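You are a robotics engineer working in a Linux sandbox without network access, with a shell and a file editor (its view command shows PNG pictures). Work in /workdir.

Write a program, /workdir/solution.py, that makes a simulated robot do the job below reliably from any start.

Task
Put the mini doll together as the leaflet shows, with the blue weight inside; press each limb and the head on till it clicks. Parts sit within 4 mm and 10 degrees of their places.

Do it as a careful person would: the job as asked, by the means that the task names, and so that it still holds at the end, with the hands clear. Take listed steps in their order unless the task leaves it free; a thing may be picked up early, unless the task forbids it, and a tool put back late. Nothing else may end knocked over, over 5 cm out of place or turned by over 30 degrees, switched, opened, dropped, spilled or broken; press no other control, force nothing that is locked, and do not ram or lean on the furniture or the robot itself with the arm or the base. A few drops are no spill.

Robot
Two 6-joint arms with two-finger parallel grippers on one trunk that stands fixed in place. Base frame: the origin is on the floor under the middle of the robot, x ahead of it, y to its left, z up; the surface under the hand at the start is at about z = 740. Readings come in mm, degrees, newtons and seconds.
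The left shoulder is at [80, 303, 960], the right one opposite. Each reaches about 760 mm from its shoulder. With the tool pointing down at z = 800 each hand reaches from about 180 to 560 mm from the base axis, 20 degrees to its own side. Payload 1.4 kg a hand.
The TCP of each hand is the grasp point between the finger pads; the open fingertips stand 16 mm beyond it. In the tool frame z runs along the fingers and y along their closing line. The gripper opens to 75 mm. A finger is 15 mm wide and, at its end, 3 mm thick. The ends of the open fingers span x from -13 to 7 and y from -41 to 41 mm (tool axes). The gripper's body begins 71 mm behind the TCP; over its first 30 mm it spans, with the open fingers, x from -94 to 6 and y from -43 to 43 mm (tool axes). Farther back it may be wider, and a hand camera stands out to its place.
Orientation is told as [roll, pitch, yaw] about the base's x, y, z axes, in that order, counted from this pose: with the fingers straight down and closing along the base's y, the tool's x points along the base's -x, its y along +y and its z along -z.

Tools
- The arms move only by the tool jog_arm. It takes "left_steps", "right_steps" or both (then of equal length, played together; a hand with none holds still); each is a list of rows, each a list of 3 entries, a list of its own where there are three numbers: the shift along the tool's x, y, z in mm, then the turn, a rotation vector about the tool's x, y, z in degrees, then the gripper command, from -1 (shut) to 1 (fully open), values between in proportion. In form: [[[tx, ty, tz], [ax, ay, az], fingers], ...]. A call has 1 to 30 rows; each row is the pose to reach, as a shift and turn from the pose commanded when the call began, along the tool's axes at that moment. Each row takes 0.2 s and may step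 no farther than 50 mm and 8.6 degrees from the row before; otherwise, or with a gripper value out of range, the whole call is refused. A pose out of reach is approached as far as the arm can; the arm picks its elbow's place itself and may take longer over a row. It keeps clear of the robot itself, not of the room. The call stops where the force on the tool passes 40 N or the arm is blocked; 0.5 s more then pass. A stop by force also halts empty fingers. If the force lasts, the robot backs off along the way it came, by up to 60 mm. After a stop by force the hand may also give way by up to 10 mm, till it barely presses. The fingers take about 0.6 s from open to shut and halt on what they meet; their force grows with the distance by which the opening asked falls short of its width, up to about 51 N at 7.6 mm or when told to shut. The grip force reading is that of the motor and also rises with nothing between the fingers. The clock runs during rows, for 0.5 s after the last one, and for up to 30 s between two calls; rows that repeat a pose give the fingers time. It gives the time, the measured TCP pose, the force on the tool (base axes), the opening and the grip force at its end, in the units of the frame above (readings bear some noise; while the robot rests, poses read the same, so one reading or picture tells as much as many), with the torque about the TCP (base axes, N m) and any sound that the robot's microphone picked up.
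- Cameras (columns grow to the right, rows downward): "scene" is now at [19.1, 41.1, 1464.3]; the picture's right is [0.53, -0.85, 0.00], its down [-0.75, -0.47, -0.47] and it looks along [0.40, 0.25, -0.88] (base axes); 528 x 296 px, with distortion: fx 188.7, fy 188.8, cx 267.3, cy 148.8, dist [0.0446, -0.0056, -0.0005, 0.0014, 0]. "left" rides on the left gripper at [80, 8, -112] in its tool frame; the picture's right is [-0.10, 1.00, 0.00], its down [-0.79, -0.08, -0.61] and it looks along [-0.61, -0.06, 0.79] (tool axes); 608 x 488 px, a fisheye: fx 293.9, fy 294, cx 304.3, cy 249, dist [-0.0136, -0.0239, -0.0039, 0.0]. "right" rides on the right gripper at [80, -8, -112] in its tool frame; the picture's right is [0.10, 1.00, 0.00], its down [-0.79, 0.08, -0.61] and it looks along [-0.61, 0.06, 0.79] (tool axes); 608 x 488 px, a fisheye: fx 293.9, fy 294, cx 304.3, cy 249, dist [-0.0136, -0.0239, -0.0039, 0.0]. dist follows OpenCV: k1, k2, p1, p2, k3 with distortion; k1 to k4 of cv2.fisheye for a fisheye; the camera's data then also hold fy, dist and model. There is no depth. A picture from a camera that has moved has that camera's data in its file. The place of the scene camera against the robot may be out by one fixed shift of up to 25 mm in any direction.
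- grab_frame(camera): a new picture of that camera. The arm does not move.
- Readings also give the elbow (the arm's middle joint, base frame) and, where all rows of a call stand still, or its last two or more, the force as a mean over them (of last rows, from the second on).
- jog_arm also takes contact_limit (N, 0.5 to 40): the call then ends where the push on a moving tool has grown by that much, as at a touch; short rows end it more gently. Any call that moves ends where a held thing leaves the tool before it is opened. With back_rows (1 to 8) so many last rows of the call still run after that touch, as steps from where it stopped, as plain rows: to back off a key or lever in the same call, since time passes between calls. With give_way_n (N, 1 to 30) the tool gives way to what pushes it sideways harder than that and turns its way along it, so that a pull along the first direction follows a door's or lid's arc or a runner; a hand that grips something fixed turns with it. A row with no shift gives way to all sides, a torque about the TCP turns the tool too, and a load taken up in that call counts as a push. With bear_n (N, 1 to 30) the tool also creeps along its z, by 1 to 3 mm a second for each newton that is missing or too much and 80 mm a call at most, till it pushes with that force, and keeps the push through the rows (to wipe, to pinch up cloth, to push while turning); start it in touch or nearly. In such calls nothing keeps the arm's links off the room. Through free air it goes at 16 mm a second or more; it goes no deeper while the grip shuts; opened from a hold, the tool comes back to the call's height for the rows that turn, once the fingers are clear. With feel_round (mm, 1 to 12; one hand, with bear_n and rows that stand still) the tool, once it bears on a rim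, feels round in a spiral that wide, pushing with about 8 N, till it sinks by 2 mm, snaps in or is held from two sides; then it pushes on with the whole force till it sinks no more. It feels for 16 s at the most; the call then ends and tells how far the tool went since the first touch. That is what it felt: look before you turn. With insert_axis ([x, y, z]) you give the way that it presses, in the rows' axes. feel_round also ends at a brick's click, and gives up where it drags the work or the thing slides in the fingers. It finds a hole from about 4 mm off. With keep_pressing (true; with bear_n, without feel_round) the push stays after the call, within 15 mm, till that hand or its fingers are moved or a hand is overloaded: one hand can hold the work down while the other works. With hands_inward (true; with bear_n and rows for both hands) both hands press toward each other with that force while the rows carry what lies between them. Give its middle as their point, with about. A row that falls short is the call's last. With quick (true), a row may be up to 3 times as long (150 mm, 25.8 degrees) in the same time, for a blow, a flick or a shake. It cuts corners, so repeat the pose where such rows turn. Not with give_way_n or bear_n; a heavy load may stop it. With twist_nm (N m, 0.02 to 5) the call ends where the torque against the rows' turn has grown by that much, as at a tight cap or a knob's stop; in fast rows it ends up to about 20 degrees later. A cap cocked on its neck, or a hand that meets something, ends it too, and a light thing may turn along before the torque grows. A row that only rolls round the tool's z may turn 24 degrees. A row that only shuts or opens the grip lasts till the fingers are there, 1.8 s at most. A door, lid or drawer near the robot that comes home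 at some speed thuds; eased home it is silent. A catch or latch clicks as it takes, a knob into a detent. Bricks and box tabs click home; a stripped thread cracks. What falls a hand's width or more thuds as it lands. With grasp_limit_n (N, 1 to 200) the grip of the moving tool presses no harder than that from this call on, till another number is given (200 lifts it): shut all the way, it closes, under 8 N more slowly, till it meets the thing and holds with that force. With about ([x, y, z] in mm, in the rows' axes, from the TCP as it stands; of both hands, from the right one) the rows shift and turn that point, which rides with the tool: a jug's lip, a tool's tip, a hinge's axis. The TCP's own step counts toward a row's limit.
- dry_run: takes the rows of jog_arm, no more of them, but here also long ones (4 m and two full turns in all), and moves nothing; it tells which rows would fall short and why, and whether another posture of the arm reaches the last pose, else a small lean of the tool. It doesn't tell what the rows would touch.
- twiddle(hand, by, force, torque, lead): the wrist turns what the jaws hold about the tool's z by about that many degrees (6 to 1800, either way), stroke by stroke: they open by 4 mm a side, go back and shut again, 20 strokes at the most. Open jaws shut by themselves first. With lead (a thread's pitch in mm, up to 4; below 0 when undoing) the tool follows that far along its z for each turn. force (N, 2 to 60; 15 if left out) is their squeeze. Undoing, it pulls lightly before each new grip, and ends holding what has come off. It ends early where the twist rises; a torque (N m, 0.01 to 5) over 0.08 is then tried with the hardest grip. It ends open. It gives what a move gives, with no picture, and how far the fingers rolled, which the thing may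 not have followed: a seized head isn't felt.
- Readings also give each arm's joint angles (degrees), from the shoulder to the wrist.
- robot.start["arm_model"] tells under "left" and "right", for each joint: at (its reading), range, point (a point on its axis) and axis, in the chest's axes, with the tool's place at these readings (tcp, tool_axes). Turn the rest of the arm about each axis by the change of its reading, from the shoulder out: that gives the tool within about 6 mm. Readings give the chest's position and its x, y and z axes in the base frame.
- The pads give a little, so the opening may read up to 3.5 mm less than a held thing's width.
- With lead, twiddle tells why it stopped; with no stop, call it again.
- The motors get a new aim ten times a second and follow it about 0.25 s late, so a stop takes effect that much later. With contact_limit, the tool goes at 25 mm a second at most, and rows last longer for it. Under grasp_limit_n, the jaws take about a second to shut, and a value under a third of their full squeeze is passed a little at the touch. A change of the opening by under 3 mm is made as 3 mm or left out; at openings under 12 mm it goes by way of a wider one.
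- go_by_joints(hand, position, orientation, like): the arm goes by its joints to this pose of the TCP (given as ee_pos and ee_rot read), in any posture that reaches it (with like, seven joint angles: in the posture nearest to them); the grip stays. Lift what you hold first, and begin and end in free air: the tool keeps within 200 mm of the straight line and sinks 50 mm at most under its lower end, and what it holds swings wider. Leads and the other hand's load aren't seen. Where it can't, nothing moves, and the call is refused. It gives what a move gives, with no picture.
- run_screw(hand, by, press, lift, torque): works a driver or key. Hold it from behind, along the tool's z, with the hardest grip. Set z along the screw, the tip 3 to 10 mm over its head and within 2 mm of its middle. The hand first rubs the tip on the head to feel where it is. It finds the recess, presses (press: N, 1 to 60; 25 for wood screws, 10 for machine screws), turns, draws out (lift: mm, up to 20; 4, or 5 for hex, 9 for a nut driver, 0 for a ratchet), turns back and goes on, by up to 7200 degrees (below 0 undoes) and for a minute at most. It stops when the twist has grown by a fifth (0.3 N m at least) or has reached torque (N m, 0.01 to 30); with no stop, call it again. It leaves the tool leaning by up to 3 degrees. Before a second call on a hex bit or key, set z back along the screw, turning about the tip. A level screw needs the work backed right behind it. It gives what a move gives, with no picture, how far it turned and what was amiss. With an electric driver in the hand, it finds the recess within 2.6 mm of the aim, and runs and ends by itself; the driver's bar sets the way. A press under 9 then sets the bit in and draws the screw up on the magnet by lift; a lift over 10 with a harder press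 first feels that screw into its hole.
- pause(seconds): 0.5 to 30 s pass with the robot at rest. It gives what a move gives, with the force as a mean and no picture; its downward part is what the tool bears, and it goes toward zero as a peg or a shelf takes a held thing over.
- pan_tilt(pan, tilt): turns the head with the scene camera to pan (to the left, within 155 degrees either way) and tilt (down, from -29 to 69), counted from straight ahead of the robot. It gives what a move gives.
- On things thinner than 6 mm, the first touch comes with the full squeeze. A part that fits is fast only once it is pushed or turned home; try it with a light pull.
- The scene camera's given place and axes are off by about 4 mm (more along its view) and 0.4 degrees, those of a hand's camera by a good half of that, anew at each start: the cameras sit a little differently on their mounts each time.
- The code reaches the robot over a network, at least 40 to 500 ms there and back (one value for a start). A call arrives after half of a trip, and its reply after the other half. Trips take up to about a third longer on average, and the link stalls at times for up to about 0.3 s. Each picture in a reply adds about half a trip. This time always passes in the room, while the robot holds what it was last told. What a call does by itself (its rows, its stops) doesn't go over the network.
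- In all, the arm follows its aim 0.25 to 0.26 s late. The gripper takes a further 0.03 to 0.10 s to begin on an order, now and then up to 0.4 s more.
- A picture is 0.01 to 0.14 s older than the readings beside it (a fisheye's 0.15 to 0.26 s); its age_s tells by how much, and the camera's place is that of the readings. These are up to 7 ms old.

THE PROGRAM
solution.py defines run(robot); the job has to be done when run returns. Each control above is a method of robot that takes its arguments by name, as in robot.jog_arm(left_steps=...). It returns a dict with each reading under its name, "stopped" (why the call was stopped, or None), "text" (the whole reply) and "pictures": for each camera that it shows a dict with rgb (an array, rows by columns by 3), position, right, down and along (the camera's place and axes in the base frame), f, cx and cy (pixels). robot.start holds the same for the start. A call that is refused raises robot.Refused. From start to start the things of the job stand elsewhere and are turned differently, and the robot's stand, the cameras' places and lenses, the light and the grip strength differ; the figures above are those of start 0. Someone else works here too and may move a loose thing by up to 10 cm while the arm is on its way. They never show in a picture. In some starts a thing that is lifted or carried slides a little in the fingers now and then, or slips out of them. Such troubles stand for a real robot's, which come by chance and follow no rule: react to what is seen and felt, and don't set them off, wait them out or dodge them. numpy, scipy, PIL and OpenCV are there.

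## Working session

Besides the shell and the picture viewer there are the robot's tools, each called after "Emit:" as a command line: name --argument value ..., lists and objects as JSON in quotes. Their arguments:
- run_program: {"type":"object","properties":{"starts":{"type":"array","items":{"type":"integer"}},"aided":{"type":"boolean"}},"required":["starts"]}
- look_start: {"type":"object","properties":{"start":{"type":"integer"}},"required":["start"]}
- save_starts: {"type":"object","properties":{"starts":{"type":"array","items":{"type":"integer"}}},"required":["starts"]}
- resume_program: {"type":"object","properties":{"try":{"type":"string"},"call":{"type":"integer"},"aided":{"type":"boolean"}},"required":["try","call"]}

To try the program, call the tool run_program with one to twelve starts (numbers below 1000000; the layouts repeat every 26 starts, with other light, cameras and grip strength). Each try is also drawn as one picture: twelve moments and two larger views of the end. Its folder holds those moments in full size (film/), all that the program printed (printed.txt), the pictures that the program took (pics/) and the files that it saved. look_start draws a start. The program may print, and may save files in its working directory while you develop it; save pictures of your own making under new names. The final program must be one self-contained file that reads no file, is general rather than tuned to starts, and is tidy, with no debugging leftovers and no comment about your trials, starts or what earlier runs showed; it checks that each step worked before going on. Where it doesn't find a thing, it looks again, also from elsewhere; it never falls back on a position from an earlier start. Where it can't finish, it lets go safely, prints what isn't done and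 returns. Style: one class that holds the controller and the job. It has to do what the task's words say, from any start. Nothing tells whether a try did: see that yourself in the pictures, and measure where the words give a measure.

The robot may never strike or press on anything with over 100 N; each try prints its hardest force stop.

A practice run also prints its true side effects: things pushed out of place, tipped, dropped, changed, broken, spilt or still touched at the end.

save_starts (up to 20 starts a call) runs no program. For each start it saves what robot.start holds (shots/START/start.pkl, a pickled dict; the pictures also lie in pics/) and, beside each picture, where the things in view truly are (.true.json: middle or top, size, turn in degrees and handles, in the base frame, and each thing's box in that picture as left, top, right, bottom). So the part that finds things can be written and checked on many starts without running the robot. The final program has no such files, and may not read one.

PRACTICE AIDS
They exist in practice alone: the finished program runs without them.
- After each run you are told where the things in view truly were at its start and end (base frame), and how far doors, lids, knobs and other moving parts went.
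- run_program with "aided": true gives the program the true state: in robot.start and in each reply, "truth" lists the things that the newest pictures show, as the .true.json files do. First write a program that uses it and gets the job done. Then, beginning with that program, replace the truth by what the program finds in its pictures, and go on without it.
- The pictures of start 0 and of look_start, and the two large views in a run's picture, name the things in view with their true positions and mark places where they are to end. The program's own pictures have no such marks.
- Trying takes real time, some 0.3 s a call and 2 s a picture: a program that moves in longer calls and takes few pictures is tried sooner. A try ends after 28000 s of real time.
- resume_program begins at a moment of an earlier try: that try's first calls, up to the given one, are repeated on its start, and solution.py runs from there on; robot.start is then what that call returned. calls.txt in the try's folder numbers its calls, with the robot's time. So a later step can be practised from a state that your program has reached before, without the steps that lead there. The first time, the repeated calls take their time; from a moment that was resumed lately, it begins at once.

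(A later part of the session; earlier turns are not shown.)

```bash
cd /workdir; cat src/m_plan.py; cat dev/r3.py; diff old/src_run072/c_vision.py src/c_vision.py
```

```text
    # --------------------------------------------------------------- planning

    def loose(self):
        return [part for part in self.known() if part.parent not in self.parts and part is not self.torso]

    def carried(self):
        return next((part for part in self.parts if part.parent in self.hands), None)

    def move_cost(self, part):
        """Moving a part costs the more, the more often that was tried for the job at hand."""
        return MOVE_COST.get(part.kind, 1.0) + 0.3 * len(self.family(part)[2:]) + 1.2 * part.moves

    def bother(self, blocked):
        """What it costs to clear these parts away."""
        return blocked @ [self.move_cost(self.root(part)) for part in self.parts]

    def gone_by(self, job):
        """The parts that no longer lie about when the job is done."""
        earlier = {other.kind for other in self.jobs if other.rank < job.rank}
        return [part for part in self.loose() if part.kind in earlier or part.kind == job.kind != "leg"]

    def swept(self, job, sites, absent):
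        """For poses of the doll: which parts lie where this job's part has to pass."""
        return self.gaps(moved_balls(sites, job.sweep), absent)[1] < 6

    def rate_sites(self, sites):
        """For poses of the doll: what the remaining jobs cost there, and the tool poses that they need."""
        doll = self.family(self.torso)
        total, in_way = np.zeros(len(sites)), np.zeros((len(sites), len(self.parts)), bool)
        legs, lanes, rows, due = [], [], np.arange(len(sites)), 5
        for job in self.jobs:
            absent, ways = doll + self.gone_by(job), []
            for hand in self.hands:
                roles = [(hand, lane_of(job, job.samples), HOLDS[job.kind][0])]
                if job.holds is not None:
                    roles.append((self.other(hand), job.sample_holds[None], OPEN))
                way = Record(cost=0, blocked=False, tools=[])
                for worker, tools, opening in roles:
                    tools = sites[:, None, None] @ tools
                    cost, blocked = self.assess(worker, tools, opening, absent=absent, margin=8)
                    cost, blocked = cost.max(1), blocked.any(1)
                    k = (cost + self.bother(blocked)).argmin(1)
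                    way.cost, way.blocked = way.cost + cost[rows, k], way.blocked | blocked[rows, k]
                    way.tools.append(tools[rows, 0, k])
                ways.append(way)
            first = np.less(*(way.cost + self.bother(way.blocked) for way in ways))[:, None]
            cost = np.where(first[:, 0], ways[0].cost, ways[1].cost)
            blocked = np.where(first, ways[0].blocked, ways[1].blocked) | self.swept(job, sites, absent)
            lanes += [np.where(first[..., None], *tools) for tools in zip(*(way.tools for way in ways))]
            total += np.minimum(cost, 2.5)
            if job.rank == max(1, self.jobs[0].rank):
                due = np.minimum(due, cost)
            if job.kind == "leg":
                legs.append(blocked[:, 3:5].sum(1))
                blocked[:, 3:5] = False
            in_way |= blocked
        if len(legs) == 2:
            total += MOVE_COST["leg"] * (np.minimum(*legs) > 1)
        return total + due + self.bother(in_way), np.stack(lanes, 1)

    def stations(self, part, poses, keep_free=None):
        """Cost of having the part lie at these poses; infinite off the bare table, or too near other things.

        What can roll is kept the farthest from the edges.
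        """
        balls = moved_balls(poses, self.whole_model(part).balls)
        others = [moved_balls(self.where(p), p.model.balls) for p in self.known() if p not in self.family(part)]
        gap = ball_gaps(balls * (1, 1, 0, 1), np.vstack(others + [(0, 0, 0, 0)]) * (1, 1, 0, 1)).min(1)
        edge = (on_map(self.room.edge, balls) - balls[..., 3]).min(1)
        cost = 0.4 * np.clip(1 - gap / 50, 0, 1) + 0.4 * np.clip(1 - edge / 60, 0, 1)
        cost += 0.6 * np.clip(1 - edge / 130, 0, 1) * (part.kind in ROUND + ("head",))
        cost[(gap < 18) | (edge < 22)] = np.inf
        if keep_free is not None:
            k = np.flatnonzero(cost < np.inf)
            cost[k[ball_gaps(balls[k] * (1, 1, -1, 1), keep_free * (1, 1, -1, 1), True).min(1) < 16]] += 3
        return cost

    def picks(self, part):
        """The ways to take the part where it lies: for each hand and grasp the cost and what is in the way."""
        if part.parent in self.hands:
            return Record(tools=inverse(part.pose)[None], firm=np.array([part.firm]),
                          cost=np.array([[0 if hand is part.parent else np.inf] for hand in self.hands]),
                          blocked=np.zeros((2, 1, len(self.parts)), bool))
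        handle = self.handle(part)
        grasps = grasps_of(handle.kind, handle.model, self.where(handle))
        grasps.tools = self.within(handle, part) @ grasps.tools
        rated = [self.assess(hand, self.where(part) @ grasps.tools, self.width(part.kind), self.family(part))
                 for hand in self.hands]
        cost, grasps.blocked = (np.array(x) for x in zip(*rated))
        grasps.cost = cost + grasps.cost
        return grasps

    def with_head_on(self, method, *arguments):
        """What the method gives as things will stand once the head is on."""
        before = self.head.pose, self.head.parent
        self.head.pose, self.head.parent = ON_NECK, self.torso
        try:
            return method(*arguments)
        finally:
            self.head.pose, self.head.parent = before

    def uses(self, job, part, grasps):
        """The ways to bring the part to its seat: for each hand and grasp the cost, seat and what is in the way."""
        if part is self.soother and self.head.parent is not self.torso:
            return self.with_head_on(self.uses, job, part, grasps)
        doll, site = self.family(self.torso), self.where(self.torso)
        tools = shift(job.out * (RELEASE if part is self.weight else 0)) @ job.seats @ grasps.tools[:, None]
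        liking = 0.5 * ((tilt_of(tools) - job.tilts[1]) / 24) ** 2 + 0.5 * tools[..., 2, 1] ** 2
        fit = grasps.firm[:, None] & (tilt_of(tools) > job.tilts[0])
        absent = [part] + self.gone_by(job)
        result = Record(cost=[], blocked=[], seat=[])
        for hand in self.hands:
            cost, blocked = np.full(fit.shape, np.inf), np.zeros(fit.shape + (len(self.parts),), bool)
            rated = self.assess(hand, site @ lane_of(job, tools[fit]), HOLDS[job.kind][0], doll, absent, 6)
            cost[fit] = rated[0].max(0) + liking[fit]
            blocked[fit] = rated[1].any(0) | self.swept(job, site, doll + absent)
            if job.holds is not None:
                holding, in_way = self.assess(self.other(hand), site @ job.holds, OPEN, doll, absent, 6)
                k = (holding + self.bother(in_way)).argmin()
                cost, blocked = cost + holding[k], blocked | in_way[k]
            rows, seat = np.arange(len(cost)), (cost + self.bother(blocked)).argmin(1)
            for column, values in zip(vars(result).values(), (cost[rows, seat], blocked[rows, seat], seat)):
                column.append(values)
        return Record(**{name: np.array(column) for name, column in vars(result).items()})

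    def best_grasps(self, cost, count):
        """Hands and indices of the cheapest grasps, shuffled a little for variety."""
        order = np.argsort(cost + 0.5 * self.random.random(cost.shape), None)[:count]
        return [(self.hands[h], k) for h, k in zip(*np.unravel_index(order, cost.shape)) if cost[h, k] < np.inf]

    def reachable(self, part, poses, grasps, cost, count):
        """For poses of the part: the least cost of one of these grasps there, and its number among those given back."""
        choices = self.best_grasps(cost, count)
        table = np.full((len(poses), max(len(choices), 1)), np.inf)
        for column, (hand, k) in enumerate(choices):
            there, blocked = self.assess(hand, poses @ grasps[k], self.width(part.kind), absent=self.family(part))
            table[:, column] = cost[hand.index, k] + there + (100 if part.parent else 2) * self.bother(blocked)
        return table.min(1), table.argmin(1), choices

    def move(self, part, poses, cost, worth=np.inf):
        """Moves the part to the best of these poses that one grasp allows, or first clears the way for that.

        Does nothing, and tells so, where that would cost more than it is worth.
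        """
        grasps, order = self.picks(part), np.argsort(cost)[:min(900, (cost < np.inf).sum())]
        if (grasps.cost == np.inf).all():
            far = distance_to_arms(self.where(part)[:3, 3]) > FAR
            return far and worth == np.inf and self.setbacks > 2 and self.fetch(part)
        if not len(order):
            return False
        poses, cost, rest = poses[order], cost[order], way_of(part.model, poses[order[0]])
        landings, awkward = landings_of(part.kind, self.whole_model(part).hull, grasps.tools, rest)
        if not part.parent:
            awkward[awkward >= HAPHAZARD] = np.inf
        awkward = awkward + grasps.cost + 2 * self.bother(grasps.blocked)
        carry, column, choices = self.reachable(part, poses, landings, awkward, 70)
        total = cost + carry + norm(poses[:, :3, 3] - self.where(part)[:3, 3]) / 1500
        if not (total < worth).any():
            return worth == np.inf and not part.parent and self.move_by_stage(part, rest)
        hand, k = choices[column[total.argmin()]]
        station = poses[total.argmin()] @ landings[k] @ inverse(grasps.tools[k])
        lanes = np.array([self.where(part), station]) @ grasps.tools[k]
        in_way = self.assess(hand, lanes, self.width(part.kind), absent=self.family(part))[1].any(0)
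        if in_way.any() and not part.parent:
            balls = moved_balls(lanes, hand_balls(OPEN)).reshape(-1, 4)
            self.clear_away(self.parts[in_way.argmax()], np.vstack([balls, moved_balls(station, part.model.balls)]))
        else:
            part.firm, part.moves = grasps.firm[k], part.moves + 1
            self.setbacks += part.moves > 4
            self.pick(hand, part, grasps.tools[k])
            self.put_down(hand, part, station)
        return True

    def fetch(self, part):
        """Draws a part nearer that no grasp reaches; a hand that lies on its side reaches farther."""
        balls, family = self.bulk(part), self.family(part)
        tops = balls[:, None, None, :3] + (balls[:, None, None, 3:] + 12) * UP
        tools = tool_pose(tops, np.array([50, 56, 62])[:, None], np.arange(-90, 91, 10))
        tools = (tools[..., None, :, :] @ turn(2, (90, -90)) @ shift(-2, 0, 0)).reshape(-1, 4, 4)
        lanes = np.array([tools, shift(-45 * unit(tools[:, :3, 2] * (1 - UP))) @ tools])
        cost = np.array([self.assess(hand, raised(lanes, -3), 0, absent=family)[0].sum(0) for hand in self.hands])
        blocked = np.array([(self.gaps(self.body(hand, raised(lanes, -25), 0), family)[1] < 7).any(0)
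                            for hand in self.hands])
        cost += 2 * self.bother(blocked) + norm(tools[:, :3, 3] - balls[:, :3].mean(0)) / 40 - tools[:, 2, 2]
        cost[:, ball_gaps(moved_balls(tools, hand_balls(0)), balls).min(1) < 0] = np.inf
        for hand, k in self.best_grasps(cost, 1):
            self.setbacks += 1
            in_way = blocked[hand.index, k]
            if in_way.any():
                self.clear_away(self.parts[in_way.argmax()], self.body(hand, lanes[:, k], 0).reshape(-1, 4))
            else:
                self.drag(hand, part, lanes[:, k])
        return (cost < np.inf).any()

    def move_by_stage(self, part, rest):
        """Moves a fallen part to where it can be taken so as to lay it in this way.

        No grasp rolls a leg over, so it is stood on its socket in between.
        """
        lying = way_of(part.model, self.where(part))
        if lying[2, :3] @ rest[2, :3] > 0.95:
            return False
        if part.kind == "leg" and max(lying[2, 0], rest[2, 0]) < 0.7:
            lying = turn(1, -90)
        grasps = grasps_of(part.kind, part.model, raised(lying, TABLE))
        awkward = landings_of(part.kind, self.whole_model(part).hull, grasps.tools, rest)[1]
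        awkward = np.where(awkward < HAPHAZARD, awkward + grasps.cost, np.inf)
        poses, cost = self.places(part, lying, 2500)
        later = self.reachable(part, poses, grasps.tools, np.array([awkward] * 2), 24)[0]
        return self.move(part, poses, cost + np.minimum(later, 6 + norm(poses[:, :2, 3] - (420, 0)) / 200))

    def places(self, part, way, count, keep_free=None):
        """Poses within reach, drawn by chance, at which the part could lie in this way; and their costs."""
        cells = MAP[(self.room.edge > 30) & (MAP[..., 0] < 680) & (np.abs(MAP[..., 1]) < 480)]
        cells = cells[self.random.integers(len(cells), size=count)] + self.random.uniform(-5, 5, (count, 3)) * (1, 1, 0)
        if part is self.torso and lies_as_usual(part.kind, way):
            for name, side in SIDE.items():
                cells = cells[joint_margin(backward(name, tool_pose(cells + 100 * UP, 50, -20 * side))) > 0]
        poses = shift(cells) @ turn(2, self.random.uniform(0, 360, len(cells))) @ way
        cost = self.stations(part, poses, keep_free)
        return poses[cost < np.inf], cost[cost < np.inf]

    def restage(self, part, keep_free=None, weight=1.0):
        """Lays the part where it can be taken as its job needs, or at least nearer to that."""
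        poses, cost = self.places(part, REST[part.kind], 2500, keep_free)
        grasps = grasps_of(part.kind, part.model, raised(REST[part.kind], TABLE))
        uses = np.min([self.uses(job, part, grasps).cost for job in self.jobs if job.kind == part.kind], 0)
        later = self.reachable(part, poses, grasps.tools, uses - min(uses.min(), 9), 8)[0]
        middling = norm(poses[:, :2, 3] - (420, 0)) / 200
        if not self.move(part, poses, cost + np.minimum(weight * later, weight * 2 + middling + part.moves)):
            raise Setback("no way to move the %s" % part.kind)

    def clear_away(self, part, keep_free):
        """Moves a part out of these balls, and out of the way of the jobs to come."""
        self.depth += 1
        part = self.root(part)
        if self.depth > 7:
            raise Setback("the %s is in the way" % part.kind)
        if part is self.torso:
            return self.place_doll(np.inf, keep_free)
        site = self.where(self.torso) if self.site is None else self.site
        lanes = moved_balls(self.rate_sites(site[None])[1][0], hand_balls(OPEN)[::2]).reshape(-1, 4)
        self.restage(part, np.vstack([keep_free, lanes, moved_balls(site, self.footprint())]), 0.5)

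    def footprint(self, rank=np.inf):
        """Balls of the doll in the torso's frame, with all that is put on it before the jobs of this rank are over."""
        return np.vstack([self.whole_model(self.torso).balls] + [job.sweep for job in self.jobs if job.rank <= rank])

    def hems_in(self, sites, part):
        """For poses of the doll: whether it keeps the hands from this part when its turn has come."""
        doll = self.footprint(min(job.rank for job in self.jobs if job.kind == part.kind) - (part.kind not in LIMBS))
        grasps, blocked = self.picks(part), norm(sites[:, :3, 3] - self.where(part)[:3, 3]) < 280
        for _, k in self.best_grasps(grasps.cost, 25):
            tools = inverse(sites[blocked]) @ self.where(part) @ grasps.tools[k]
            balls = moved_balls(tools, hand_balls(HOLDS[part.kind][0]))
            blocked[blocked] = ball_gaps(balls, doll, True).min(1) < 8
        return blocked

    def rate_doll(self, sites):
        feet = moved_balls(sites, self.footprint())
        edge = (on_map(self.room.edge, feet) - feet[..., 3]).min(1)
        hemmed = sum(self.hems_in(sites, part) for part in self.loose())
        return self.rate_sites(sites)[0] + np.clip((5 - edge) / 10, 0, 5) + 1.2 * hemmed

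    def place_doll(self, worth, keep_free=None):
        """Moves the doll to where the remaining jobs cost least, if that is less than it is worth."""
        sites, cost = (x[:1500] for x in self.places(self.torso, REST["torso"], 7000, keep_free))
        cost += self.rate_doll(sites)
        self.site = sites[cost.argmin()]
        by_stages = cost.min() + self.move_cost(self.torso) + 0.1 * cost + 0.5
        moved = self.move(self.torso, sites, np.minimum(cost, by_stages), worth)
        self.site = None
        if not moved and worth == np.inf:
            raise Setback("no way to move the doll")
        return moved

    def options(self, job, part, direct):
        """The best way to do the job with this part, as it lies or after laying it elsewhere."""
        grasps = self.picks(part) if direct else grasps_of(part.kind, part.model, raised(REST[part.kind], TABLE))
        uses = self.uses(job, part, grasps)
        blocked = uses.blocked | (grasps.blocked if direct else False)
        cost = uses.cost + self.bother(blocked) + (grasps.cost if direct else self.move_cost(part) + 0.7)
        cost += 0.2 * self.setbacks * self.random.random(cost.shape)
        h, k = np.unravel_index(cost.argmin(), cost.shape)
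        return Record(cost=cost[h, k], job=job, part=part, hand=self.hands[h], direct=direct, grasp=grasps.tools[k],
                      seat=job.seats[uses.seat[h, k]], blocked=blocked[h, k],
                      ready=direct and cost[h, k] < np.inf and not blocked[h, k].any())

    def cheapest(self, rank):
        """The best plan for a job of this rank; its cost is infinite where the doll has to be moved first."""
        parts = [part for part in self.loose() if self.carried() in (None, part)]
        plans = [self.options(job, part, direct) for job in self.jobs for part in parts for direct in (True, False)
                 if job.rank == rank and job.kind == part.kind and lies_as_usual("torso", self.where(self.torso))]
        return min(plans, key=lambda plan: plan.cost, default=Record(cost=np.inf, ready=False))

    def prepare(self):
        """The next job with its part, hand, grasp and seat; or None after a move that makes one easier.

        The doll is easier to move and to get past without its head, so the way for the soother is made before.
        """
        self.depth, load, site = 0, self.carried(), self.where(self.torso)
        self.refresh_map()
        best = self.cheapest(self.jobs[0].rank)
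        if best.ready and best.part is self.head and not load and self.soother in self.loose():
            later = self.with_head_on(self.cheapest, best.job.rank + 1)
            if not later.ready and self.soother.moves + self.torso.moves + self.setbacks < 3:
                best = later
        if load not in (None, self.torso) and not (best.ready and self.setbacks < 3):
            self.restage(load)
        elif best.cost == np.inf:
            self.place_doll(np.inf)
        elif not load and (best.cost > 3 or not self.done) and self.place_doll(
                self.rate_doll(site[None])[0] + max(best.cost - 4, 0) - self.move_cost(self.torso)):
            pass
        elif best.blocked.any():
            lanes = np.array([site @ best.seat] + [self.where(best.part)] * best.direct) @ best.grasp
            self.clear_away(self.parts[best.blocked.argmax()], moved_balls(lanes, hand_balls(OPEN)).reshape(-1, 4))
        elif not best.direct:
            self.restage(best.part)
        else:
            return best
        return None
from off import *
ims=[]
for n in (755,794,829,854,856,913):
    s,v=both('072_start250',n); v.strays=[]
    for p in s.parts: p.fit=None
    s.track(v,[],12); s.discover(v,False); print(n,[np.round(x) for x in v.strays])
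    ims.append(cv2.resize(np.dstack([v.like[RUDDY],v.like[SKIN]*.5,v.like[RUDDY]])[:,60:548]*255,(500,500)).astype(np.uint8))
sheet(ims)
55c55
<         SKIN: skin, HAIR: skin,
---
>         SKIN: skin, HAIR: skin, RUDDY: skin * soft((red + 0.3 * blue - 0.19) / 0.03),
239a240
>     At the table's edge, skin is told from the brown floor by being more ruddy.
243c244
<     for k in np.flatnonzero(np.bincount(labels.ravel())[1:] > (200 if colour == SKIN else 50)) + 1:
---
>     for k in np.flatnonzero(np.bincount(labels.ravel())[1:] > (50 if colour in (BLUE, TEAL) else 200)) + 1:
246c247
<         if view.ground[(away > 2) & (away < 6)].mean() < 0.4:
---
>         if view.ground[(away > 2) & (away < 6)].mean() < (0.25 if colour == RUDDY else 0.4):
247a249
>         taken = taken | own
260a263,264
>     if colour == SKIN:
>         yield from patches(view, RUDDY, taken, span)
```

```bash
cd /workdir/dev; export OMP_NUM_THREADS=1 OPENBLAS_NUM_THREADS=1; cat ed.py; cat off.py | head -70
python3 - <<'E'
from ed import *
f='c_vision.py'
import os
print(os.getcwd())
E
```

```text
def sub(f,a,b,c=1):
    f='/workdir/src/'+f; s=open(f).read(); assert s.count(a)>=1,(f,a); assert c==0 or s.count(a)==c,(f,a,s.count(a)); open(f,'w').write(s.replace(a,b))
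def cut(f,a,b,new):
    """replace from the start of a up to (not including) b"""
    f='/workdir/src/'+f; s=open(f).read(); i=s.index(a); j=s.index(b,i+1) if b else len(s); open(f,'w').write(s[:i]+new+s[j:])
"""offline access to logged states and pictures"""
import sys,glob,pickle,cv2,numpy as np,os
src=''.join(open(f).read() for f in sorted(glob.glob('/workdir/src/[a-w]_*.py')))+open('/workdir/src/x_dev.py').read()
exec(compile(src,'all','exec'),globals())
_M=None
def blank():
    global _M
    s=Trial.__new__(Trial); s.robot=Record(n=0)
    if _M is None: _M=build_models()
    s.models=_M; return s
def rundir(run): return sorted(glob.glob('/workdir/runs/%s*'%run))[0]
def state(run,name):
    s=blank(); f=glob.glob(rundir(run)+'/**/%s.pkl'%(name if isinstance(name,str) else '%04d'%name),recursive=True)[0]
    s.load(open(f,'rb').read()); return s
def pic(run,n):
    p=pickle.load(open(glob.glob(rundir(run)+'/**/%04d.pic'%n,recursive=True)[0],'rb')); p['rgb']=cv2.imdecode(p['rgb'],1); return p
def both(run,n):
    s=state(run,n); p=pic(run,n); h=s.hands[p['hand']=='right']; v=make_view(p,h.table); v.hand=h; return s,v
def overlay(s,v,fits,k=3,reach=3):
    im=cv2.resize((255*(v.rgb/255.)**.7).astype(np.uint8),None,fx=k,fy=k,interpolation=cv2.INTER_CUBIC); pts=[]
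    for p,pose in fits:
        l=outline(v,p.model,pose,s.surroundings(v,p))
        if len(l.point)<3: continue
        find_edges(v,l,reach); uvs=project(v,l.point); pts.append(uvs)
        for uv,q,o in zip(uvs,l.sure,l.offset):
            cv2.circle(im,tuple(np.round(uv*k+(k-1)/2).astype(int).tolist()),1,(80,80,255) if q<.3 else (0,255,0) if abs(o)<1 else (255,0,0),-1)
    if not pts: return cv2.resize(im,(600,600))[...,::-1].copy()
    pts=np.vstack(pts); c=(pts.min(0)+pts.max(0))/2; r=max((pts.max(0)-pts.min(0)).max()/2+12,30)
    return cv2.resize(cv2.getRectSubPix(im,(int(2*r*k),)*2,tuple((c*k).tolist())),(600,600),interpolation=cv2.INTER_AREA)[...,::-1].copy()
def sheet(ims,names=None,n=3,f='/workdir/tmp/a.png'):
    for im,t in zip(ims,names or []): cv2.putText(im,t,(5,20),0,.6,(0,255,255),2)
    while len(ims)%n: ims.append(ims[0]*0)
    cv2.imwrite(f,np.vstack([np.hstack(ims[i:i+n]) for i in range(0,len(ims),n)]))
LAY=pickle.load(open('/workdir/tmp/layouts.pkl','rb'))
def truth(n): return [true_pose(t) for t in LAY[n%26] if 'shirt' not in t['name'] and 'leaf' not in t['name']]
def reading(name,q,opening=75.):
    tool=forward(name,q); r=tool@DOWN
    return {name+'_ee_pos':tool[:3,3],name+'_ee_rot':np.array([np.arctan2(r[2,1],r[2,2]),-np.arcsin(r[2,0]),np.arctan2(r[1,0],r[0,0])])/RAD,name+'_grip_width':opening,name+'_contact_force':[0,0,0]}
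def survey_replies(n):
    d='/workdir/runs/%s_start%d'%('025' if n<12 else '026' if n<24 else '027',n); out=[]
    for f in sorted(glob.glob(d+'/dbg/*.pic')):
        st=pickle.loads(pickle.loads(open(f[:-4]+'.pkl','rb').read())[1]); p=pickle.load(open(f,'rb')); p['rgb']=cv2.imdecode(p['rgb'],1)
        r={'pictures':{p['hand']:p},'hand':p['hand'],'name':f[-8:-4],'mounts':[h.mount for h in st['hands']]}
        for h in st['hands']: r.update(reading(h.name,h.q,h.opening))
        out.append(r)
    return out
def maker(first,cls=None):
    """a DollMaker that starts at these readings"""
    blank(); globals()['build_models']=lambda:_M
    start=dict(first,pictures={})
    for name,m in zip(SIDE,first['mounts']):
        c=shift(first[name+'_ee_pos'])@turn(2,first[name+'_ee_rot'][2])@turn(1,first[name+'_ee_rot'][1])@turn(0,first[name+'_ee_rot'][0])@DOWN@m
        start['pictures'][name]=dict(position=c[:3,3],along=c[:3,2],down=c[:3,1])
    return (cls or DollMaker)(Record(start=start))
/workdir/dev
```

```bash
cd /workdir; cat src/k_core.py
```

```text
# ------------------------------------------------------------------- the job

KINDS = ("torso", "head", "weight", "leg", "leg", "left arm", "right arm", "soother")
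STATES = 36 + 6 * len(KINDS)
SLACK = np.array([1.3] * 3 + [0.35] * 3)       # what joint offsets leave unexplained of a hand's pose
PLAY = np.array([0.3] * 3 + [0.9] * 3)         # of the joints, as their load changes
HOVER, LOW_HOVER = 85, 50   # heights from which a hand comes down on its work; the second at the end of its reach
RELEASE = 11                # the weight is let go so far above its seat
FIRM = 200                  # no limit to the grip
MOVE_COST = {"leg": 2.5, "head": 2.0, "torso": 1.5}     # against 1 for moving any other part
SURVEY = [(210, 510, 10, 55), (340, 300, 8, 0), (340, 90, 14, -25), (450, 60, 28, -20), (460, 300, 20, 0)]
SCATTER = np.array([0.08, 0.15, 0.25, 0.25, 0.12, 0.1])    # of a joint's rest after a small move
JOINT_SETS = [np.flatnonzero(k >> np.arange(6) & 1) for k in range(1, 64)]


class Setback(Exception):
    """A step did not go as planned and has to be planned anew."""


class DollMaker:
    """Keeps one Kalman estimate of the arms' errors and the parts' poses, and works by it."""

    def __init__(self, robot):
        self.robot = robot
        self.models = build_models()
        self.covariance = np.zeros((STATES, STATES))
        self.parts = [Record(kind=kind, model=self.models[kind], slot=slice(36 + 6 * i, 42 + 6 * i), pose=None,
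                             parent=None, fit=None, last_seen=None, told_from=np.inf, firm=True, awry=False,
                             moves=0, index=i) for i, kind in enumerate(KINDS)]
        self.torso, self.head, self.weight = self.parts[:3]
        self.soother = self.parts[-1]
        self.hands = [Record(name=name, slot=slice(18 * i, 18 * i + 18), q=None, offsets=np.zeros(6),
                             slack=np.eye(4), asked=OPEN, bias=np.zeros(6), band=DEAD_BAND.copy(),
                             table=None, adrift=True, parked=False, wide=OPEN, way_out=None, failures=[], index=i)
                      for i, name in enumerate(SIDE)]
        self.jobs, self.done, self.setbacks = list_jobs(self.models), [], 0
        self.shots, self.room = [], map_room([], np.zeros((0, 4)))
        self.site, self.depth, self.random = None, 0, np.random.default_rng(0)
        self.clicked = self.shaken = False
        self.note(robot.start)
        for hand in self.hands:
            hand.command = forward(hand.name, hand.q)
            hand.mount = inverse(hand.command) @ camera_pose(robot.start["pictures"][hand.name])
            self.covariance[hand.slot, hand.slot] = np.diag(
                np.r_[0.9, 0.5, 0.5, 4, 2.8, 2.8, SLACK, [1.6] * 3, [0.25] * 3] ** 2)

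    def other(self, hand):
        return self.hands[1 - hand.index]

    def held(self, hand):
        return next((part for part in self.parts if part.parent is hand), None)

    # -------------------------------------------------------------- estimate

    def note(self, reply):
        """Takes in the readings of a reply; the farther an arm went, the less is known of its slack."""
        for hand in self.hands:
            if hand.name + "_ee_pos" not in reply:
                continue
            roll, pitch, yaw = reply[hand.name + "_ee_rot"]
            q = backward(hand.name, shift(reply[hand.name + "_ee_pos"])
                         @ turn(2, yaw) @ turn(1, pitch) @ turn(0, roll) @ DOWN)
            if hand.q is not None:
                kept = np.exp(-norm(q - hand.q) / 120)
                k = np.arange(6, 12) + hand.slot.start
                hand.slack = pose_of(kept * twist_of(hand.slack))
                self.covariance[k] *= kept
                self.covariance[:, k] *= kept
                self.covariance[k, k] += (1 - kept ** 2) * SLACK ** 2
            hand.q = q
            hand.opening = reply[hand.name + "_grip_width"]
            hand.force = np.array(reply[hand.name + "_contact_force"])
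        self.clicked |= "snap" in reply.get("text", "") or "click" in reply.get("text", "")
        return reply

    def locate(self, thing, camera=False):
        """Pose of a hand, its camera or a part, and how it moves with the estimate."""
        if thing is None:
            return np.eye(4), np.zeros((6, STATES))
        if thing in self.parts:
            pose, moves = self.where(thing), self.locate(thing.parent)[1]
            moves[:, thing.slot] += adjoint(pose)
            return pose, moves
        tool, moves = self.where(thing), np.zeros((6, STATES))
        pose = tool @ thing.mount if camera else tool
        moves[:, thing.slot] = np.hstack([self.axes(thing), adjoint(tool), adjoint(pose) * camera])
        moves[:3, thing.slot.start + 3] += LEVER
        return pose, moves

    def true_joints(self, hand, q):
        """The angles that the joints truly have at these readings."""
        return q + hand.offsets + joint_drift(hand.name, q + hand.offsets, LEVER * hand.offsets[3])

    def axes(self, hand):
        """Twist about the base's origin of a degree of each reading, as columns."""
        joints = self.true_joints(hand, hand.q + 0.1 * np.eye(7, 6, -1))
        return joint_twists(hand.name, joints[0]) @ (joints[1:] - joints[0]).T / 0.1

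    def tool_at(self, hand, q):
        return forward(hand.name, self.true_joints(hand, q)) @ hand.slack

    def joints_for(self, hand, tool):
        """The readings at which the tool truly has this pose; out of reach, the elbow's is 0."""
        shape, tool = tool.shape[:-2], tool.reshape(-1, 4, 4) @ inverse(hand.slack)
        q = backward(hand.name, shift(-LEVER * hand.offsets[3]) @ tool) - hand.offsets
        near = np.flatnonzero(joint_margin(q) > -20)
        wanted = backward(hand.name, tool[near])
        for share in (1, 0.7, 0.8, 0.8):
            miss = wanted - self.true_joints(hand, q[near])
            q[near] += share * miss
        q[near[(norm(miss) > 1.5) | (wanted[:, 2] < 22)], 2] = 0
        return q.reshape(shape + (6,))

    def where(self, thing):
        if thing is None:
            return np.eye(4)
        if thing in self.hands:
            return self.tool_at(thing, thing.q)
        if thing.pose is None:
            raise Setback("the %s is lost" % thing.kind)
        return self.where(thing.parent) @ thing.pose

    def update(self, moves, information, gradient):
        """Kalman step for a measure that depends on the estimate by moves; gives the measure's change."""
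        cross = self.covariance @ moves.T
        gain = cross @ np.linalg.inv(np.eye(len(moves)) + information @ moves @ cross)
        step = -gain @ gradient
        self.covariance -= gain @ information @ cross.T
        self.covariance = (self.covariance + self.covariance.T) / 2
        for hand in self.hands:
            offsets, slack, mount = step[hand.slot].reshape(3, 6)
            hand.offsets = hand.offsets + offsets
            hand.slack, hand.mount = hand.slack @ pose_of(slack), hand.mount @ pose_of(mount)
        for part in self.known():
            part.pose = part.pose @ pose_of(step[part.slot])
        return moves @ step

    def root(self, part):
        """The part on which this one sits, if any, that sits on no other."""
        return self.root(part.parent) if part.parent in self.parts else part

    def family(self, part):
        """The part and all that sits on it."""
        return [part] + [rider for p in self.parts if p.parent is part for rider in self.family(p)]

    def handle(self, part):
        """What the fingers take of a part: once the head is on, it stands for the doll."""
        return self.head if self.head.parent is part else part

    def within(self, part, base):
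        return np.eye(4) if part is base else self.within(part.parent, base) @ part.pose

    def known(self):
        return [part for part in self.parts if self.root(part).pose is not None]

    def whole_model(self, part):
        """The part's model with the looks and the bulk of all that sits on it."""
        members = [(p.model, self.within(p, part)) for p in self.family(part) if p is part or p is not self.weight]
        whole = Record(**vars(part.model))
        for name in ("cloud", "hull", "point"):
            setattr(whole, name, np.vstack([apply(pose, getattr(m, name)) for m, pose in members]))
        for name in ("cloud_normal", "normal1", "normal2", "across"):
            setattr(whole, name, np.vstack([getattr(m, name) @ pose[:3, :3].T for m, pose in members]))
        for name in ("cloud_colour", "colour1", "colour2", "length"):
            setattr(whole, name, np.concatenate([getattr(m, name) for m, _ in members]))
        whole.balls = np.vstack([moved_balls(pose, m.balls) for m, pose in members])
        return whole

    def bulk(self, part):
        """Balls that cover the part and all that sits on it, where it is."""
        return np.vstack([moved_balls(self.where(p), p.model.balls) for p in self.family(part)])

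    def forget(self, part):
        part.last_seen, part.parent, part.pose = self.where(part), None, None

    def loosen(self, part, mm, degrees):
        """The part may have moved by about so much (numbers, or triples in its own axes).

        Between the fingers it moves mostly along the pads and round their closing line.
        """
        lever, spread = adjoint(shift(part.model.middle)), np.r_[np.broadcast_to(mm, 3), np.broadcast_to(degrees, 3)]
        if part.parent in self.hands:
            lever, spread = adjoint(inverse(part.pose) @ shift(HOLDS[part.kind][1])), spread * (1, 0.5, 1, 0.5, 1, 0.5)
        self.covariance[part.slot, part.slot] += lever @ np.diag(spread ** 2.0) @ lever.T

    def assume(self, part, parent, pose, mm, degrees):
        """Starts the estimate of a part anew."""
        part.parent, part.pose = parent, pose
        self.covariance[part.slot] = self.covariance[:, part.slot] = 0
        self.loosen(part, mm, degrees)

    def hand_over(self, part, parent):
        """From now on the part rides with this hand or part, or with none."""
        (pose, moves), (base, base_moves) = self.locate(part), self.locate(parent)
        change = np.eye(STATES)
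        change[part.slot] = adjoint(inverse(pose)) @ (moves - base_moves)
        self.covariance = change @ self.covariance @ change.T
        part.parent, part.pose = parent, inverse(base) @ pose

    def put_on_table(self, part):
        """Tells the estimate that the part rests on the table: in its usual way, or else on its lowest point."""
        for _ in range(2):
            pose, moves = self.locate(part)
            foot = pose @ inverse(REST[part.kind])
            spread = np.array([0.4, *[3.0 if part.kind in LIMBS else 0.4] * 2])
            if not lies_as_usual(part.kind, pose):
                hull = apply(pose, self.whole_model(part).hull)
                foot, spread = shift(hull[hull[:, 2].argmin()]), np.array([1, np.inf, np.inf])
            misfit = np.array([foot[2, 3] - TABLE, -foot[1, 2] / RAD, foot[0, 2] / RAD])
            information = np.diag(1 / spread ** 2)
            self.update((adjoint(shift(-foot[:3, 3])) @ moves)[2:5], information, information @ misfit)

    def put_in_fingers(self, hand, part):
        """Tells the estimate that the shut fingers have drawn the part into their middle and along their pads."""
        _, pinch, _, lines = HOLDS[part.kind]
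        (tool, tool_moves), (pose, moves) = self.locate(hand), self.locate(part)
        point, direction, _ = min(lines, key=lambda line: norm(apply(pose, line[0]) - apply(tool, pinch)))
        point, direction, across = apply(pose, point), pose[:3, :3] @ direction, tool[:3, 1]
        point += direction * (direction @ (apply(tool, pinch) - point))
        self.loosen(part, 1 + 3 * np.abs(across @ pose[:3, :3]), 4)
        slope = np.array([[*across, 0, 0, 0], [0, 0, 0, *np.cross(direction, across)]])
        misfit = np.array([across @ (point - tool[:3, 3]), across @ direction / RAD])
        information = np.diag(1 / (np.array([0.5, 1]) + np.array([0.02, 0.06]) * hand.opening) ** 2)
        self.update(slope @ adjoint(shift(-point)) @ (moves - tool_moves), information, information @ misfit)

    # --------------------------------------------------------------- looking

    def snapshot(self, hand):
        picture = self.note(self.robot.grab_frame(camera=hand.name))["pictures"][hand.name]
        colour = table_colour(picture["rgb"])
        if colour is not None:
            hand.table = colour if hand.table is None else 0.6 * hand.table + 0.4 * colour
        view = make_view(picture, hand.table if hand.table is not None else np.array([100, 120, 100.0]))
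        view.hand, view.strays = hand, []
        return view

    def camera(self, hand):
        return self.where(hand) @ hand.mount

    def surroundings(self, view, part):
        """The other parts and the hands in the frame of this view's camera, and what rides with the part."""
        to_camera = inverse(self.camera(view.hand))
        family = self.family(part)
        return Record(parts=[(p.model, to_camera @ self.where(p)) for p in self.known() if p not in family],
                      riders=[(p.model, self.within(p, part)) for p in family[1:]],
                      hulls=[planes @ inverse(to_camera @ self.where(hand)) for hand in self.hands
                             for planes in hand_hulls(hand.opening)])

    def expectation(self, view, part):
        """Pose of the part in the camera frame; how its twist about its middle moves with the estimate, and spreads."""
        (camera, camera_moves), (pose, moves) = self.locate(view.hand, camera=True), self.locate(part)
        pose = inverse(camera) @ pose
        middle = apply(pose, part.model.middle)
        moves = adjoint(inverse(camera @ shift(middle))) @ (moves - camera_moves)
        spread = moves @ self.covariance @ moves.T + np.diag([0.3] * 3 + [0.5] * 3) ** 2
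        turning = np.trace(spread[3:, 3:]) * (0.6 * part.model.radius * RAD) ** 2
        return Record(pose=pose, middle=middle, moves=moves, spread=spread,
                      wobble=np.sqrt(np.trace(spread[:3, :3]) + turning))

    def match(self, view, part, expected, needed):
        """Best fit of the part around where it is expected; several starts where that is unsure."""
        reach = np.clip(1.5 * expected.wobble * FOCAL / norm(expected.middle), 5, 30)
        reaches = [r for r in (30, 20, 13, 8, 5, 3, 2, 2) if r <= reach]
        around = self.surroundings(view, part)
        random = np.random.default_rng(0)
        best = None
        for k in range(int(reach / 5 + needed * (2 + min(expected.wobble, 25)))):
            start = about(expected.middle, random.multivariate_normal(np.zeros(6), expected.spread) * (k > 0))
            fit = fit_part(view, part.model, expected.pose, expected.spread, around, start @ expected.pose,
                           reaches[-6:] if k % 2 else reaches)
            fit.merit = fit.match * min(1, fit.shown / 40) - 0.004 * fit.oddness
< truncated 36 characters >erit > best.merit:
                best = fit
            if best.match > 0.85 - 0.01 * k and best.shown > 50 and best.oddness < 20:
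                break
        best.good = (best.match > max(0.55 - best.matched / 2000, 0.42) and best.oddness < 45
                     and best.matched > min(25, part.model.radius))
        return best

    def absorb(self, view, part, fit):
        """Updates the estimate with a fit, allowing for what is wrong in models and lenses."""
        expected = self.expectation(view, part)
        middle = apply(fit.pose, part.model.middle)
        doubt = np.diag([0.1] * 3 + [0.3] * 3) ** 2
        doubt[:3, :3] += 0.004 ** 2 * np.outer(middle, middle)
        damping = np.linalg.inv(np.eye(6) + fit.information @ doubt)
        information, away = damping @ fit.information, twist_about(middle, expected.pose @ inverse(fit.pose))
        away += self.update(expected.moves, information, damping @ fit.gradient + information @ away)
        part.pose = inverse(self.where(part.parent)) @ self.camera(view.hand) @ about(middle, away) @ fit.pose

    def bare(self, view, part, expected):
        """Whether the picture shows the table where the part should be."""
        points = apply(expected.pose, part.model.cloud[:200])
        uv = project(view, points)
        shows = in_picture(view, uv) & (cast_on_hulls(self.surroundings(view, part).hulls, unit(points)) > norm(points))
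        return expected.wobble < 8 and (shows * sample(view.ground, uv)).mean() > 0.6

    def track(self, view, wanted, wobble):
        """Refines the known parts in the picture, nearest first; forgets a loose one that has left its place."""
        eye = self.camera(view.hand)[:3, 3]
        for part in sorted(self.known(), key=lambda p: norm(self.where(p)[:3, 3] - eye) / p.model.radius):
            if part not in self.known():
                continue
            expected, needed = self.expectation(view, part), part in wanted
            shows = norm(expected.middle) < 520 and in_picture(view, project(view, expected.middle), 10)
            if part.fit is None and (needed or shows) and (part.parent or expected.wobble < wobble):
                part.fit = self.match(view, part, expected, needed)
                if part.fit.good:
                    self.absorb(view, part, part.fit)
                elif part.parent is None and self.bare(view, part, expected):
                    self.forget(part)

    def recognise(self, view, patch, colour, sought, any_way):
        """Kind and fit of the part that a patch shows best; less likely one that is known to lie elsewhere."""
        camera, best = self.camera(view.hand), Record(merit=0.0)
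        parts = [p for p in self.parts if p.parent is None and p.model.colour == colour
                 and (p in sought or not (p.fit and p.fit.good))]
        for part in {p.kind: p for p in sorted(parts, key=lambda p: (p in sought, p.last_seen is not None))}.values():
            fallen = part in sought and (part.last_seen is not None or (
                any_way if part.pose is None else not lies_as_usual(part.kind, part.pose)))
            around, model = self.surroundings(view, part), self.whole_model(part)
            around.parts = []
            ways = ways_to_lie(part.kind, model, fallen)
            fit = identify(view, camera, model, ways, patch, around, 7 if fallen else 4 if part.index < 2 else 1)
            fit.kind, fit.good = part.kind, True
            fit.merit -= 0.08 * (part not in sought and any(p.last_seen is not None for p in sought))
            best = fit if fit.merit > best.merit else best
        best.spot = camera[:3, :3] @ rays_of(view, patch.centre)
        best.spot = camera[:3, 3] + best.spot * (TABLE + 12 - camera[2, 3]) / min(best.spot[2], -0.1)
        return best

    def discover(self, view, any_way):
        """Tells what the patches are that no well-known part explains."""
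        sought = []
        for part in self.parts:
            if part.parent is None and part.pose is None:
                sought.append(part)
            elif part.parent is None:
                expected = self.expectation(view, part)
                doubtful = part.last_seen is not None or (not part.fit.good if part.fit else expected.wobble >= 12)
                if part in (self.torso, self.head) and part.fit and part.told_from > 250:
                    doubtful |= norm(expected.middle) < 1.1 * part.told_from
                if doubtful and in_picture(view, project(view, expected.middle), 10):
                    sought.append(part)
        if not sought:
            return
        taken = np.zeros(view.ground.shape, np.uint8)
        for part in self.known():
            if self.root(part) not in sought:
                points = apply(self.expectation(view, part).pose, part.model.cloud[:1200])
                for uv, depth in zip(project(view, points).astype(int).tolist(), norm(points)):
                    cv2.circle(taken, uv, int(1.5 + 500 / depth), 1, -1)
        fits = [self.recognise(view, patch, colour, sought, any_way) for colour in {p.model.colour for p in sought}
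                for patch in patches(view, colour, taken > 0, 2 if len(self.done) > 1 else 0.8)]
        view.strays = [fit.spot for fit in fits if fit.merit <= 0.76]
        for fit in sorted([fit for fit in fits if fit.merit > 0.76], key=lambda f: (f.kind == "leg", -f.merit)):
            choices = [(self.misfit(view, part, fit), part.index) for part in sought if part.kind == fit.kind]
            if choices and min(choices)[0] < np.inf:
                part = self.parts[min(choices)[1]]
                sought.remove(part)
                self.accept(view, part, fit, anew=min(choices)[0] >= 30)

    def is_piece_of_doll(self, part, pose):
        """Whether what was taken for a loose part at this pose lies where the doll is."""
        if part is self.torso or part.model.colour != SKIN or self.torso.pose is None:
            return False
        return np.median(ball_gaps(self.bulk(self.torso), moved_balls(pose, part.model.balls) * (1, 1, 1, 0))) < 4

    def misfit(self, view, part, fit):
        """How ill a newly seen thing fits the part: under 30 it is the part at its place."""
        last = part.last_seen if part.pose is None else self.where(part)
        if part.kind in ROUND and last is not None:
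            fit.pose = fit.pose @ turn(2, azimuth((inverse(self.camera(view.hand) @ fit.pose) @ last)[:3, 0]))
        pose = self.camera(view.hand) @ fit.pose
        if self.is_piece_of_doll(part, pose) or distance_to_arms(pose[:3, 3]) > REACH + 60:
            return np.inf
        if part.pose is None:
            return 1000.0
        expected = self.expectation(view, part)
        away = twist_about(expected.middle, fit.pose @ inverse(expected.pose))
        spread = expected.spread + np.diag([2.0] * 3 + [5.0] * 3) ** 2
        spread[:3, :3] += 0.04 ** 2 * np.outer(expected.middle, expected.middle)
        odd = away @ np.linalg.solve(spread, away)
        if odd < 30:
            return odd
        if norm(away[:3]) > 140 or (part.fit and part.fit.good and part.fit.match > fit.match - 0.02):
            return np.inf
        return 30 + norm(away[:3]) * (1 + 30 * (part.kind == "leg"))

    def accept(self, view, part, fit, anew):
        """Takes a recognised thing into the estimate."""
        if anew:
            self.assume(part, None, self.camera(view.hand) @ fit.pose, 60, 5 if part.kind in ROUND else 25)
        if anew or not (part.fit and part.fit.good):
            self.absorb(view, part, fit)
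        if anew:
            self.put_on_table(part)
        if anew and part is self.torso:
            self.shaken = True
            for other in self.known():
                if other.parent is None and self.is_piece_of_doll(other, other.pose):
                    other.pose = None
        distance = norm(apply(fit.pose, part.model.middle))
        part.fit, part.told_from = fit, distance if anew else min(distance, part.told_from)

    def look(self, hand, *wanted, any_way=False):
        """Takes a picture and takes in every part in it; tells whether the wanted parts were seen."""
        view = hand.view = self.snapshot(hand)
        for part in self.parts:
            part.fit = None
        self.track(view, wanted, 12)
        self.discover(view, any_way)
        self.track(view, wanted, np.inf)
        return all(part.fit and part.fit.good for part in wanted)

    # ---------------------------------------------------------------- moving

    def play(self, plans, **options):
        """Commands rows of joint angles, given as (hand, rows); False where the robot stopped by itself."""
        count = max(len(rows) for _, rows in plans)
        paths = [np.clip(np.vstack([backward(hand.name, hand.command), rows] + [rows[-1:]] * (count - len(rows))),
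                         JOINT_LOW + 0.5, JOINT_HIGH - 0.5) for hand, rows in plans]
        while True:
            poses = [forward(hand.name, path) for (hand, _), path in zip(plans, paths)]
            steps = np.array([[twist_of(m) for m in inverse(p[:-1]) @ p[1:]] for p in poses])
            long = np.flatnonzero(((norm(steps[..., :3]) > 46) | (norm(steps[..., 3:]) > 8)).any(0))
            if not len(long):
                break
            paths = [np.insert(path, long + 1, (path[long] + path[long + 1]) / 2, 0) for path in paths]
        for first in range(1, len(paths[0]), 30):
            steps = {}
            for (hand, _), path in zip(plans, poses):
                twists = [twist_of(m) for m in inverse(hand.command) @ path[first:first + 30]]
                steps[hand.name + "_steps"] = [[t[:3].tolist(), t[3:].tolist(), float(2 * hand.asked / OPEN - 1)]
                                               for t in twists]
                hand.command = path[first:first + 30][-1]
            reply = self.note(self.robot.jog_arm(**steps, **options))
            if reply["stopped"] or "out of reach" in reply["text"]:
                for hand, _ in plans:
                    hand.command, hand.adrift = forward(hand.name, hand.q), True
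                return False
        return True

    def rest(self):
        """Waits till arms and fingers have stopped creeping."""
        for _ in range(8):
            before = np.array([[*hand.q, hand.opening / 5] for hand in self.hands])
            self.note(self.robot.pause(seconds=0.5))
            if np.abs(before - [[*hand.q, hand.opening / 5] for hand in self.hands]).max() < 0.1:
                return

    def follow(self, hand, path, learn=True, extra=0.0):
        """Moves along a path of readings, leading each joint by its friction; in free air, learns the lag."""
        moving = np.diff(np.vstack([hand.q, path]), axis=0)
        way = np.where(np.abs(moving) > 0.01, np.sign(moving), 0)
        band = hand.band + [0, 0.5 * abs(np.sin(path[-1, 1] * RAD)), 0, 0, 0, 0]
        rows = path + hand.bias + way * (band + extra)
        done = self.play([(hand, np.vstack([rows, rows[-1:], rows[-1:]]))])
        if done and learn and (np.abs(path[-1] - hand.q) > DEAD_BAND).any():
            self.rest()
        if done and learn and hand.adrift:
            hand.command = forward(hand.name, backward(hand.name, hand.command) + 0.7 * (hand.q - path[-1]))
        elif done and learn:
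            short = np.clip(path[-1] - hand.q, -0.5, 0.5) * np.abs(way[-1])
            hand.bias = np.clip(hand.bias + 0.15 * short, -0.6, 0.6)
            hand.band = np.clip(hand.band + 0.08 * way[-1] * short, 0.1, 1.0)
        return done

    def slide(self, hand, *goals, step=12.0, learn=True):
        """Moves the tool in straight lines through these poses, as far as the joints allow."""
        poses = [self.where(hand)]
        for goal in goals:
            way = twist_of(inverse(poses[-1]) @ goal)
            poses += list(between(poses[-1], goal, int(max(norm(way[:3]), 3 * norm(way[3:])) / step) + 1))
        path = self.joints_for(hand, np.array(poses[1:]))
        count = np.cumprod(joint_margin(path) > min(joint_margin(hand.q), 0) - 2).sum()
        return count > 0 and self.follow(hand, path[:count], learn) and count == len(path)

    def settle(self, hand, goal):
        """Nudges the tool to the goal with the joints that do it best; the longer it takes, the more may be left."""
        weights = np.diag([1, 1, 1, 0.35, 0.35, 0.35])
        extra, last = np.zeros(6), np.zeros(6)
        for attempt in range(14):
            tool = self.where(hand)
            miss = weights @ twist_about(tool[:3, 3], goal @ inverse(tool))
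            if norm(miss) < 1 + 0.2 * attempt:
                return
            moves = weights @ adjoint(shift(-tool[:3, 3])) @ self.axes(hand)
            scatter = (norm(moves.T) * SCATTER) ** 2
            best = np.inf
            for used in JOINT_SETS:
                trial = np.zeros(6)
                trial[used] = np.linalg.lstsq(moves[:, used], miss, rcond=1e-3)[0]
                cost = norm(miss - moves @ trial) ** 2 + 0.25 * scatter[used].sum()
                if cost < best:
                    best, step = cost, trial
            before, extra = hand.q, extra * (step * last > 0)
            self.check(hand, self.follow(hand, before + step * np.array([[0.3], [0.7], [1]]), False, extra - 0.1))
            last = step
            extra = np.clip(extra + np.sign(step) * (before + step - hand.q), -0.2, 0.6)

    def anchor(self, hand, q):
        """Goes to these readings by joints, which also makes the commanded pose known exactly."""
        tool = forward(hand.name, q)
        r = tool @ DOWN
        angles = np.array([np.arctan2(r[2, 1], r[2, 2]), -np.arcsin(r[2, 0]), np.arctan2(r[1, 0], r[0, 0])]) / RAD
        try:
            self.note(self.robot.go_by_joints(hand=hand.name, position=tool[:3, 3].tolist(),
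                                              orientation=angles.tolist(), like=np.insert(q, 2, 0).tolist()))
        except self.robot.Refused:
            return
        hand.command, hand.bias, hand.adrift = tool, np.zeros(6), False

    def set_grip(self, hand, opening, squeeze=FIRM):
        hand.asked, hand.wide = opening, opening or hand.asked or hand.wide
        done = self.play([(hand, np.array([backward(hand.name, hand.command)] * 4))], grasp_limit_n=squeeze)
        if squeeze < FIRM:
            self.rest()
        return done

    def strain(self, hand, force, point):
        """By how much the command has to lead the joints for the soft arm to put this force on a point."""
        moves = adjoint(shift(-point)) @ self.axes(hand)
        return moves[:3].T @ force / RAD / 1000 / STIFFNESS

    def slacken(self, hand, share):
        """A change of load shifts the play in the joints, which the readings don't show."""
        k = slice(hand.slot.start + 6, hand.slot.start + 12)
        play = adjoint(inverse(self.where(hand))) @ self.axes(hand) * PLAY
        self.covariance[k, k] += share ** 2 * (play @ play.T + np.diag(0.5 * SLACK) ** 2)
```

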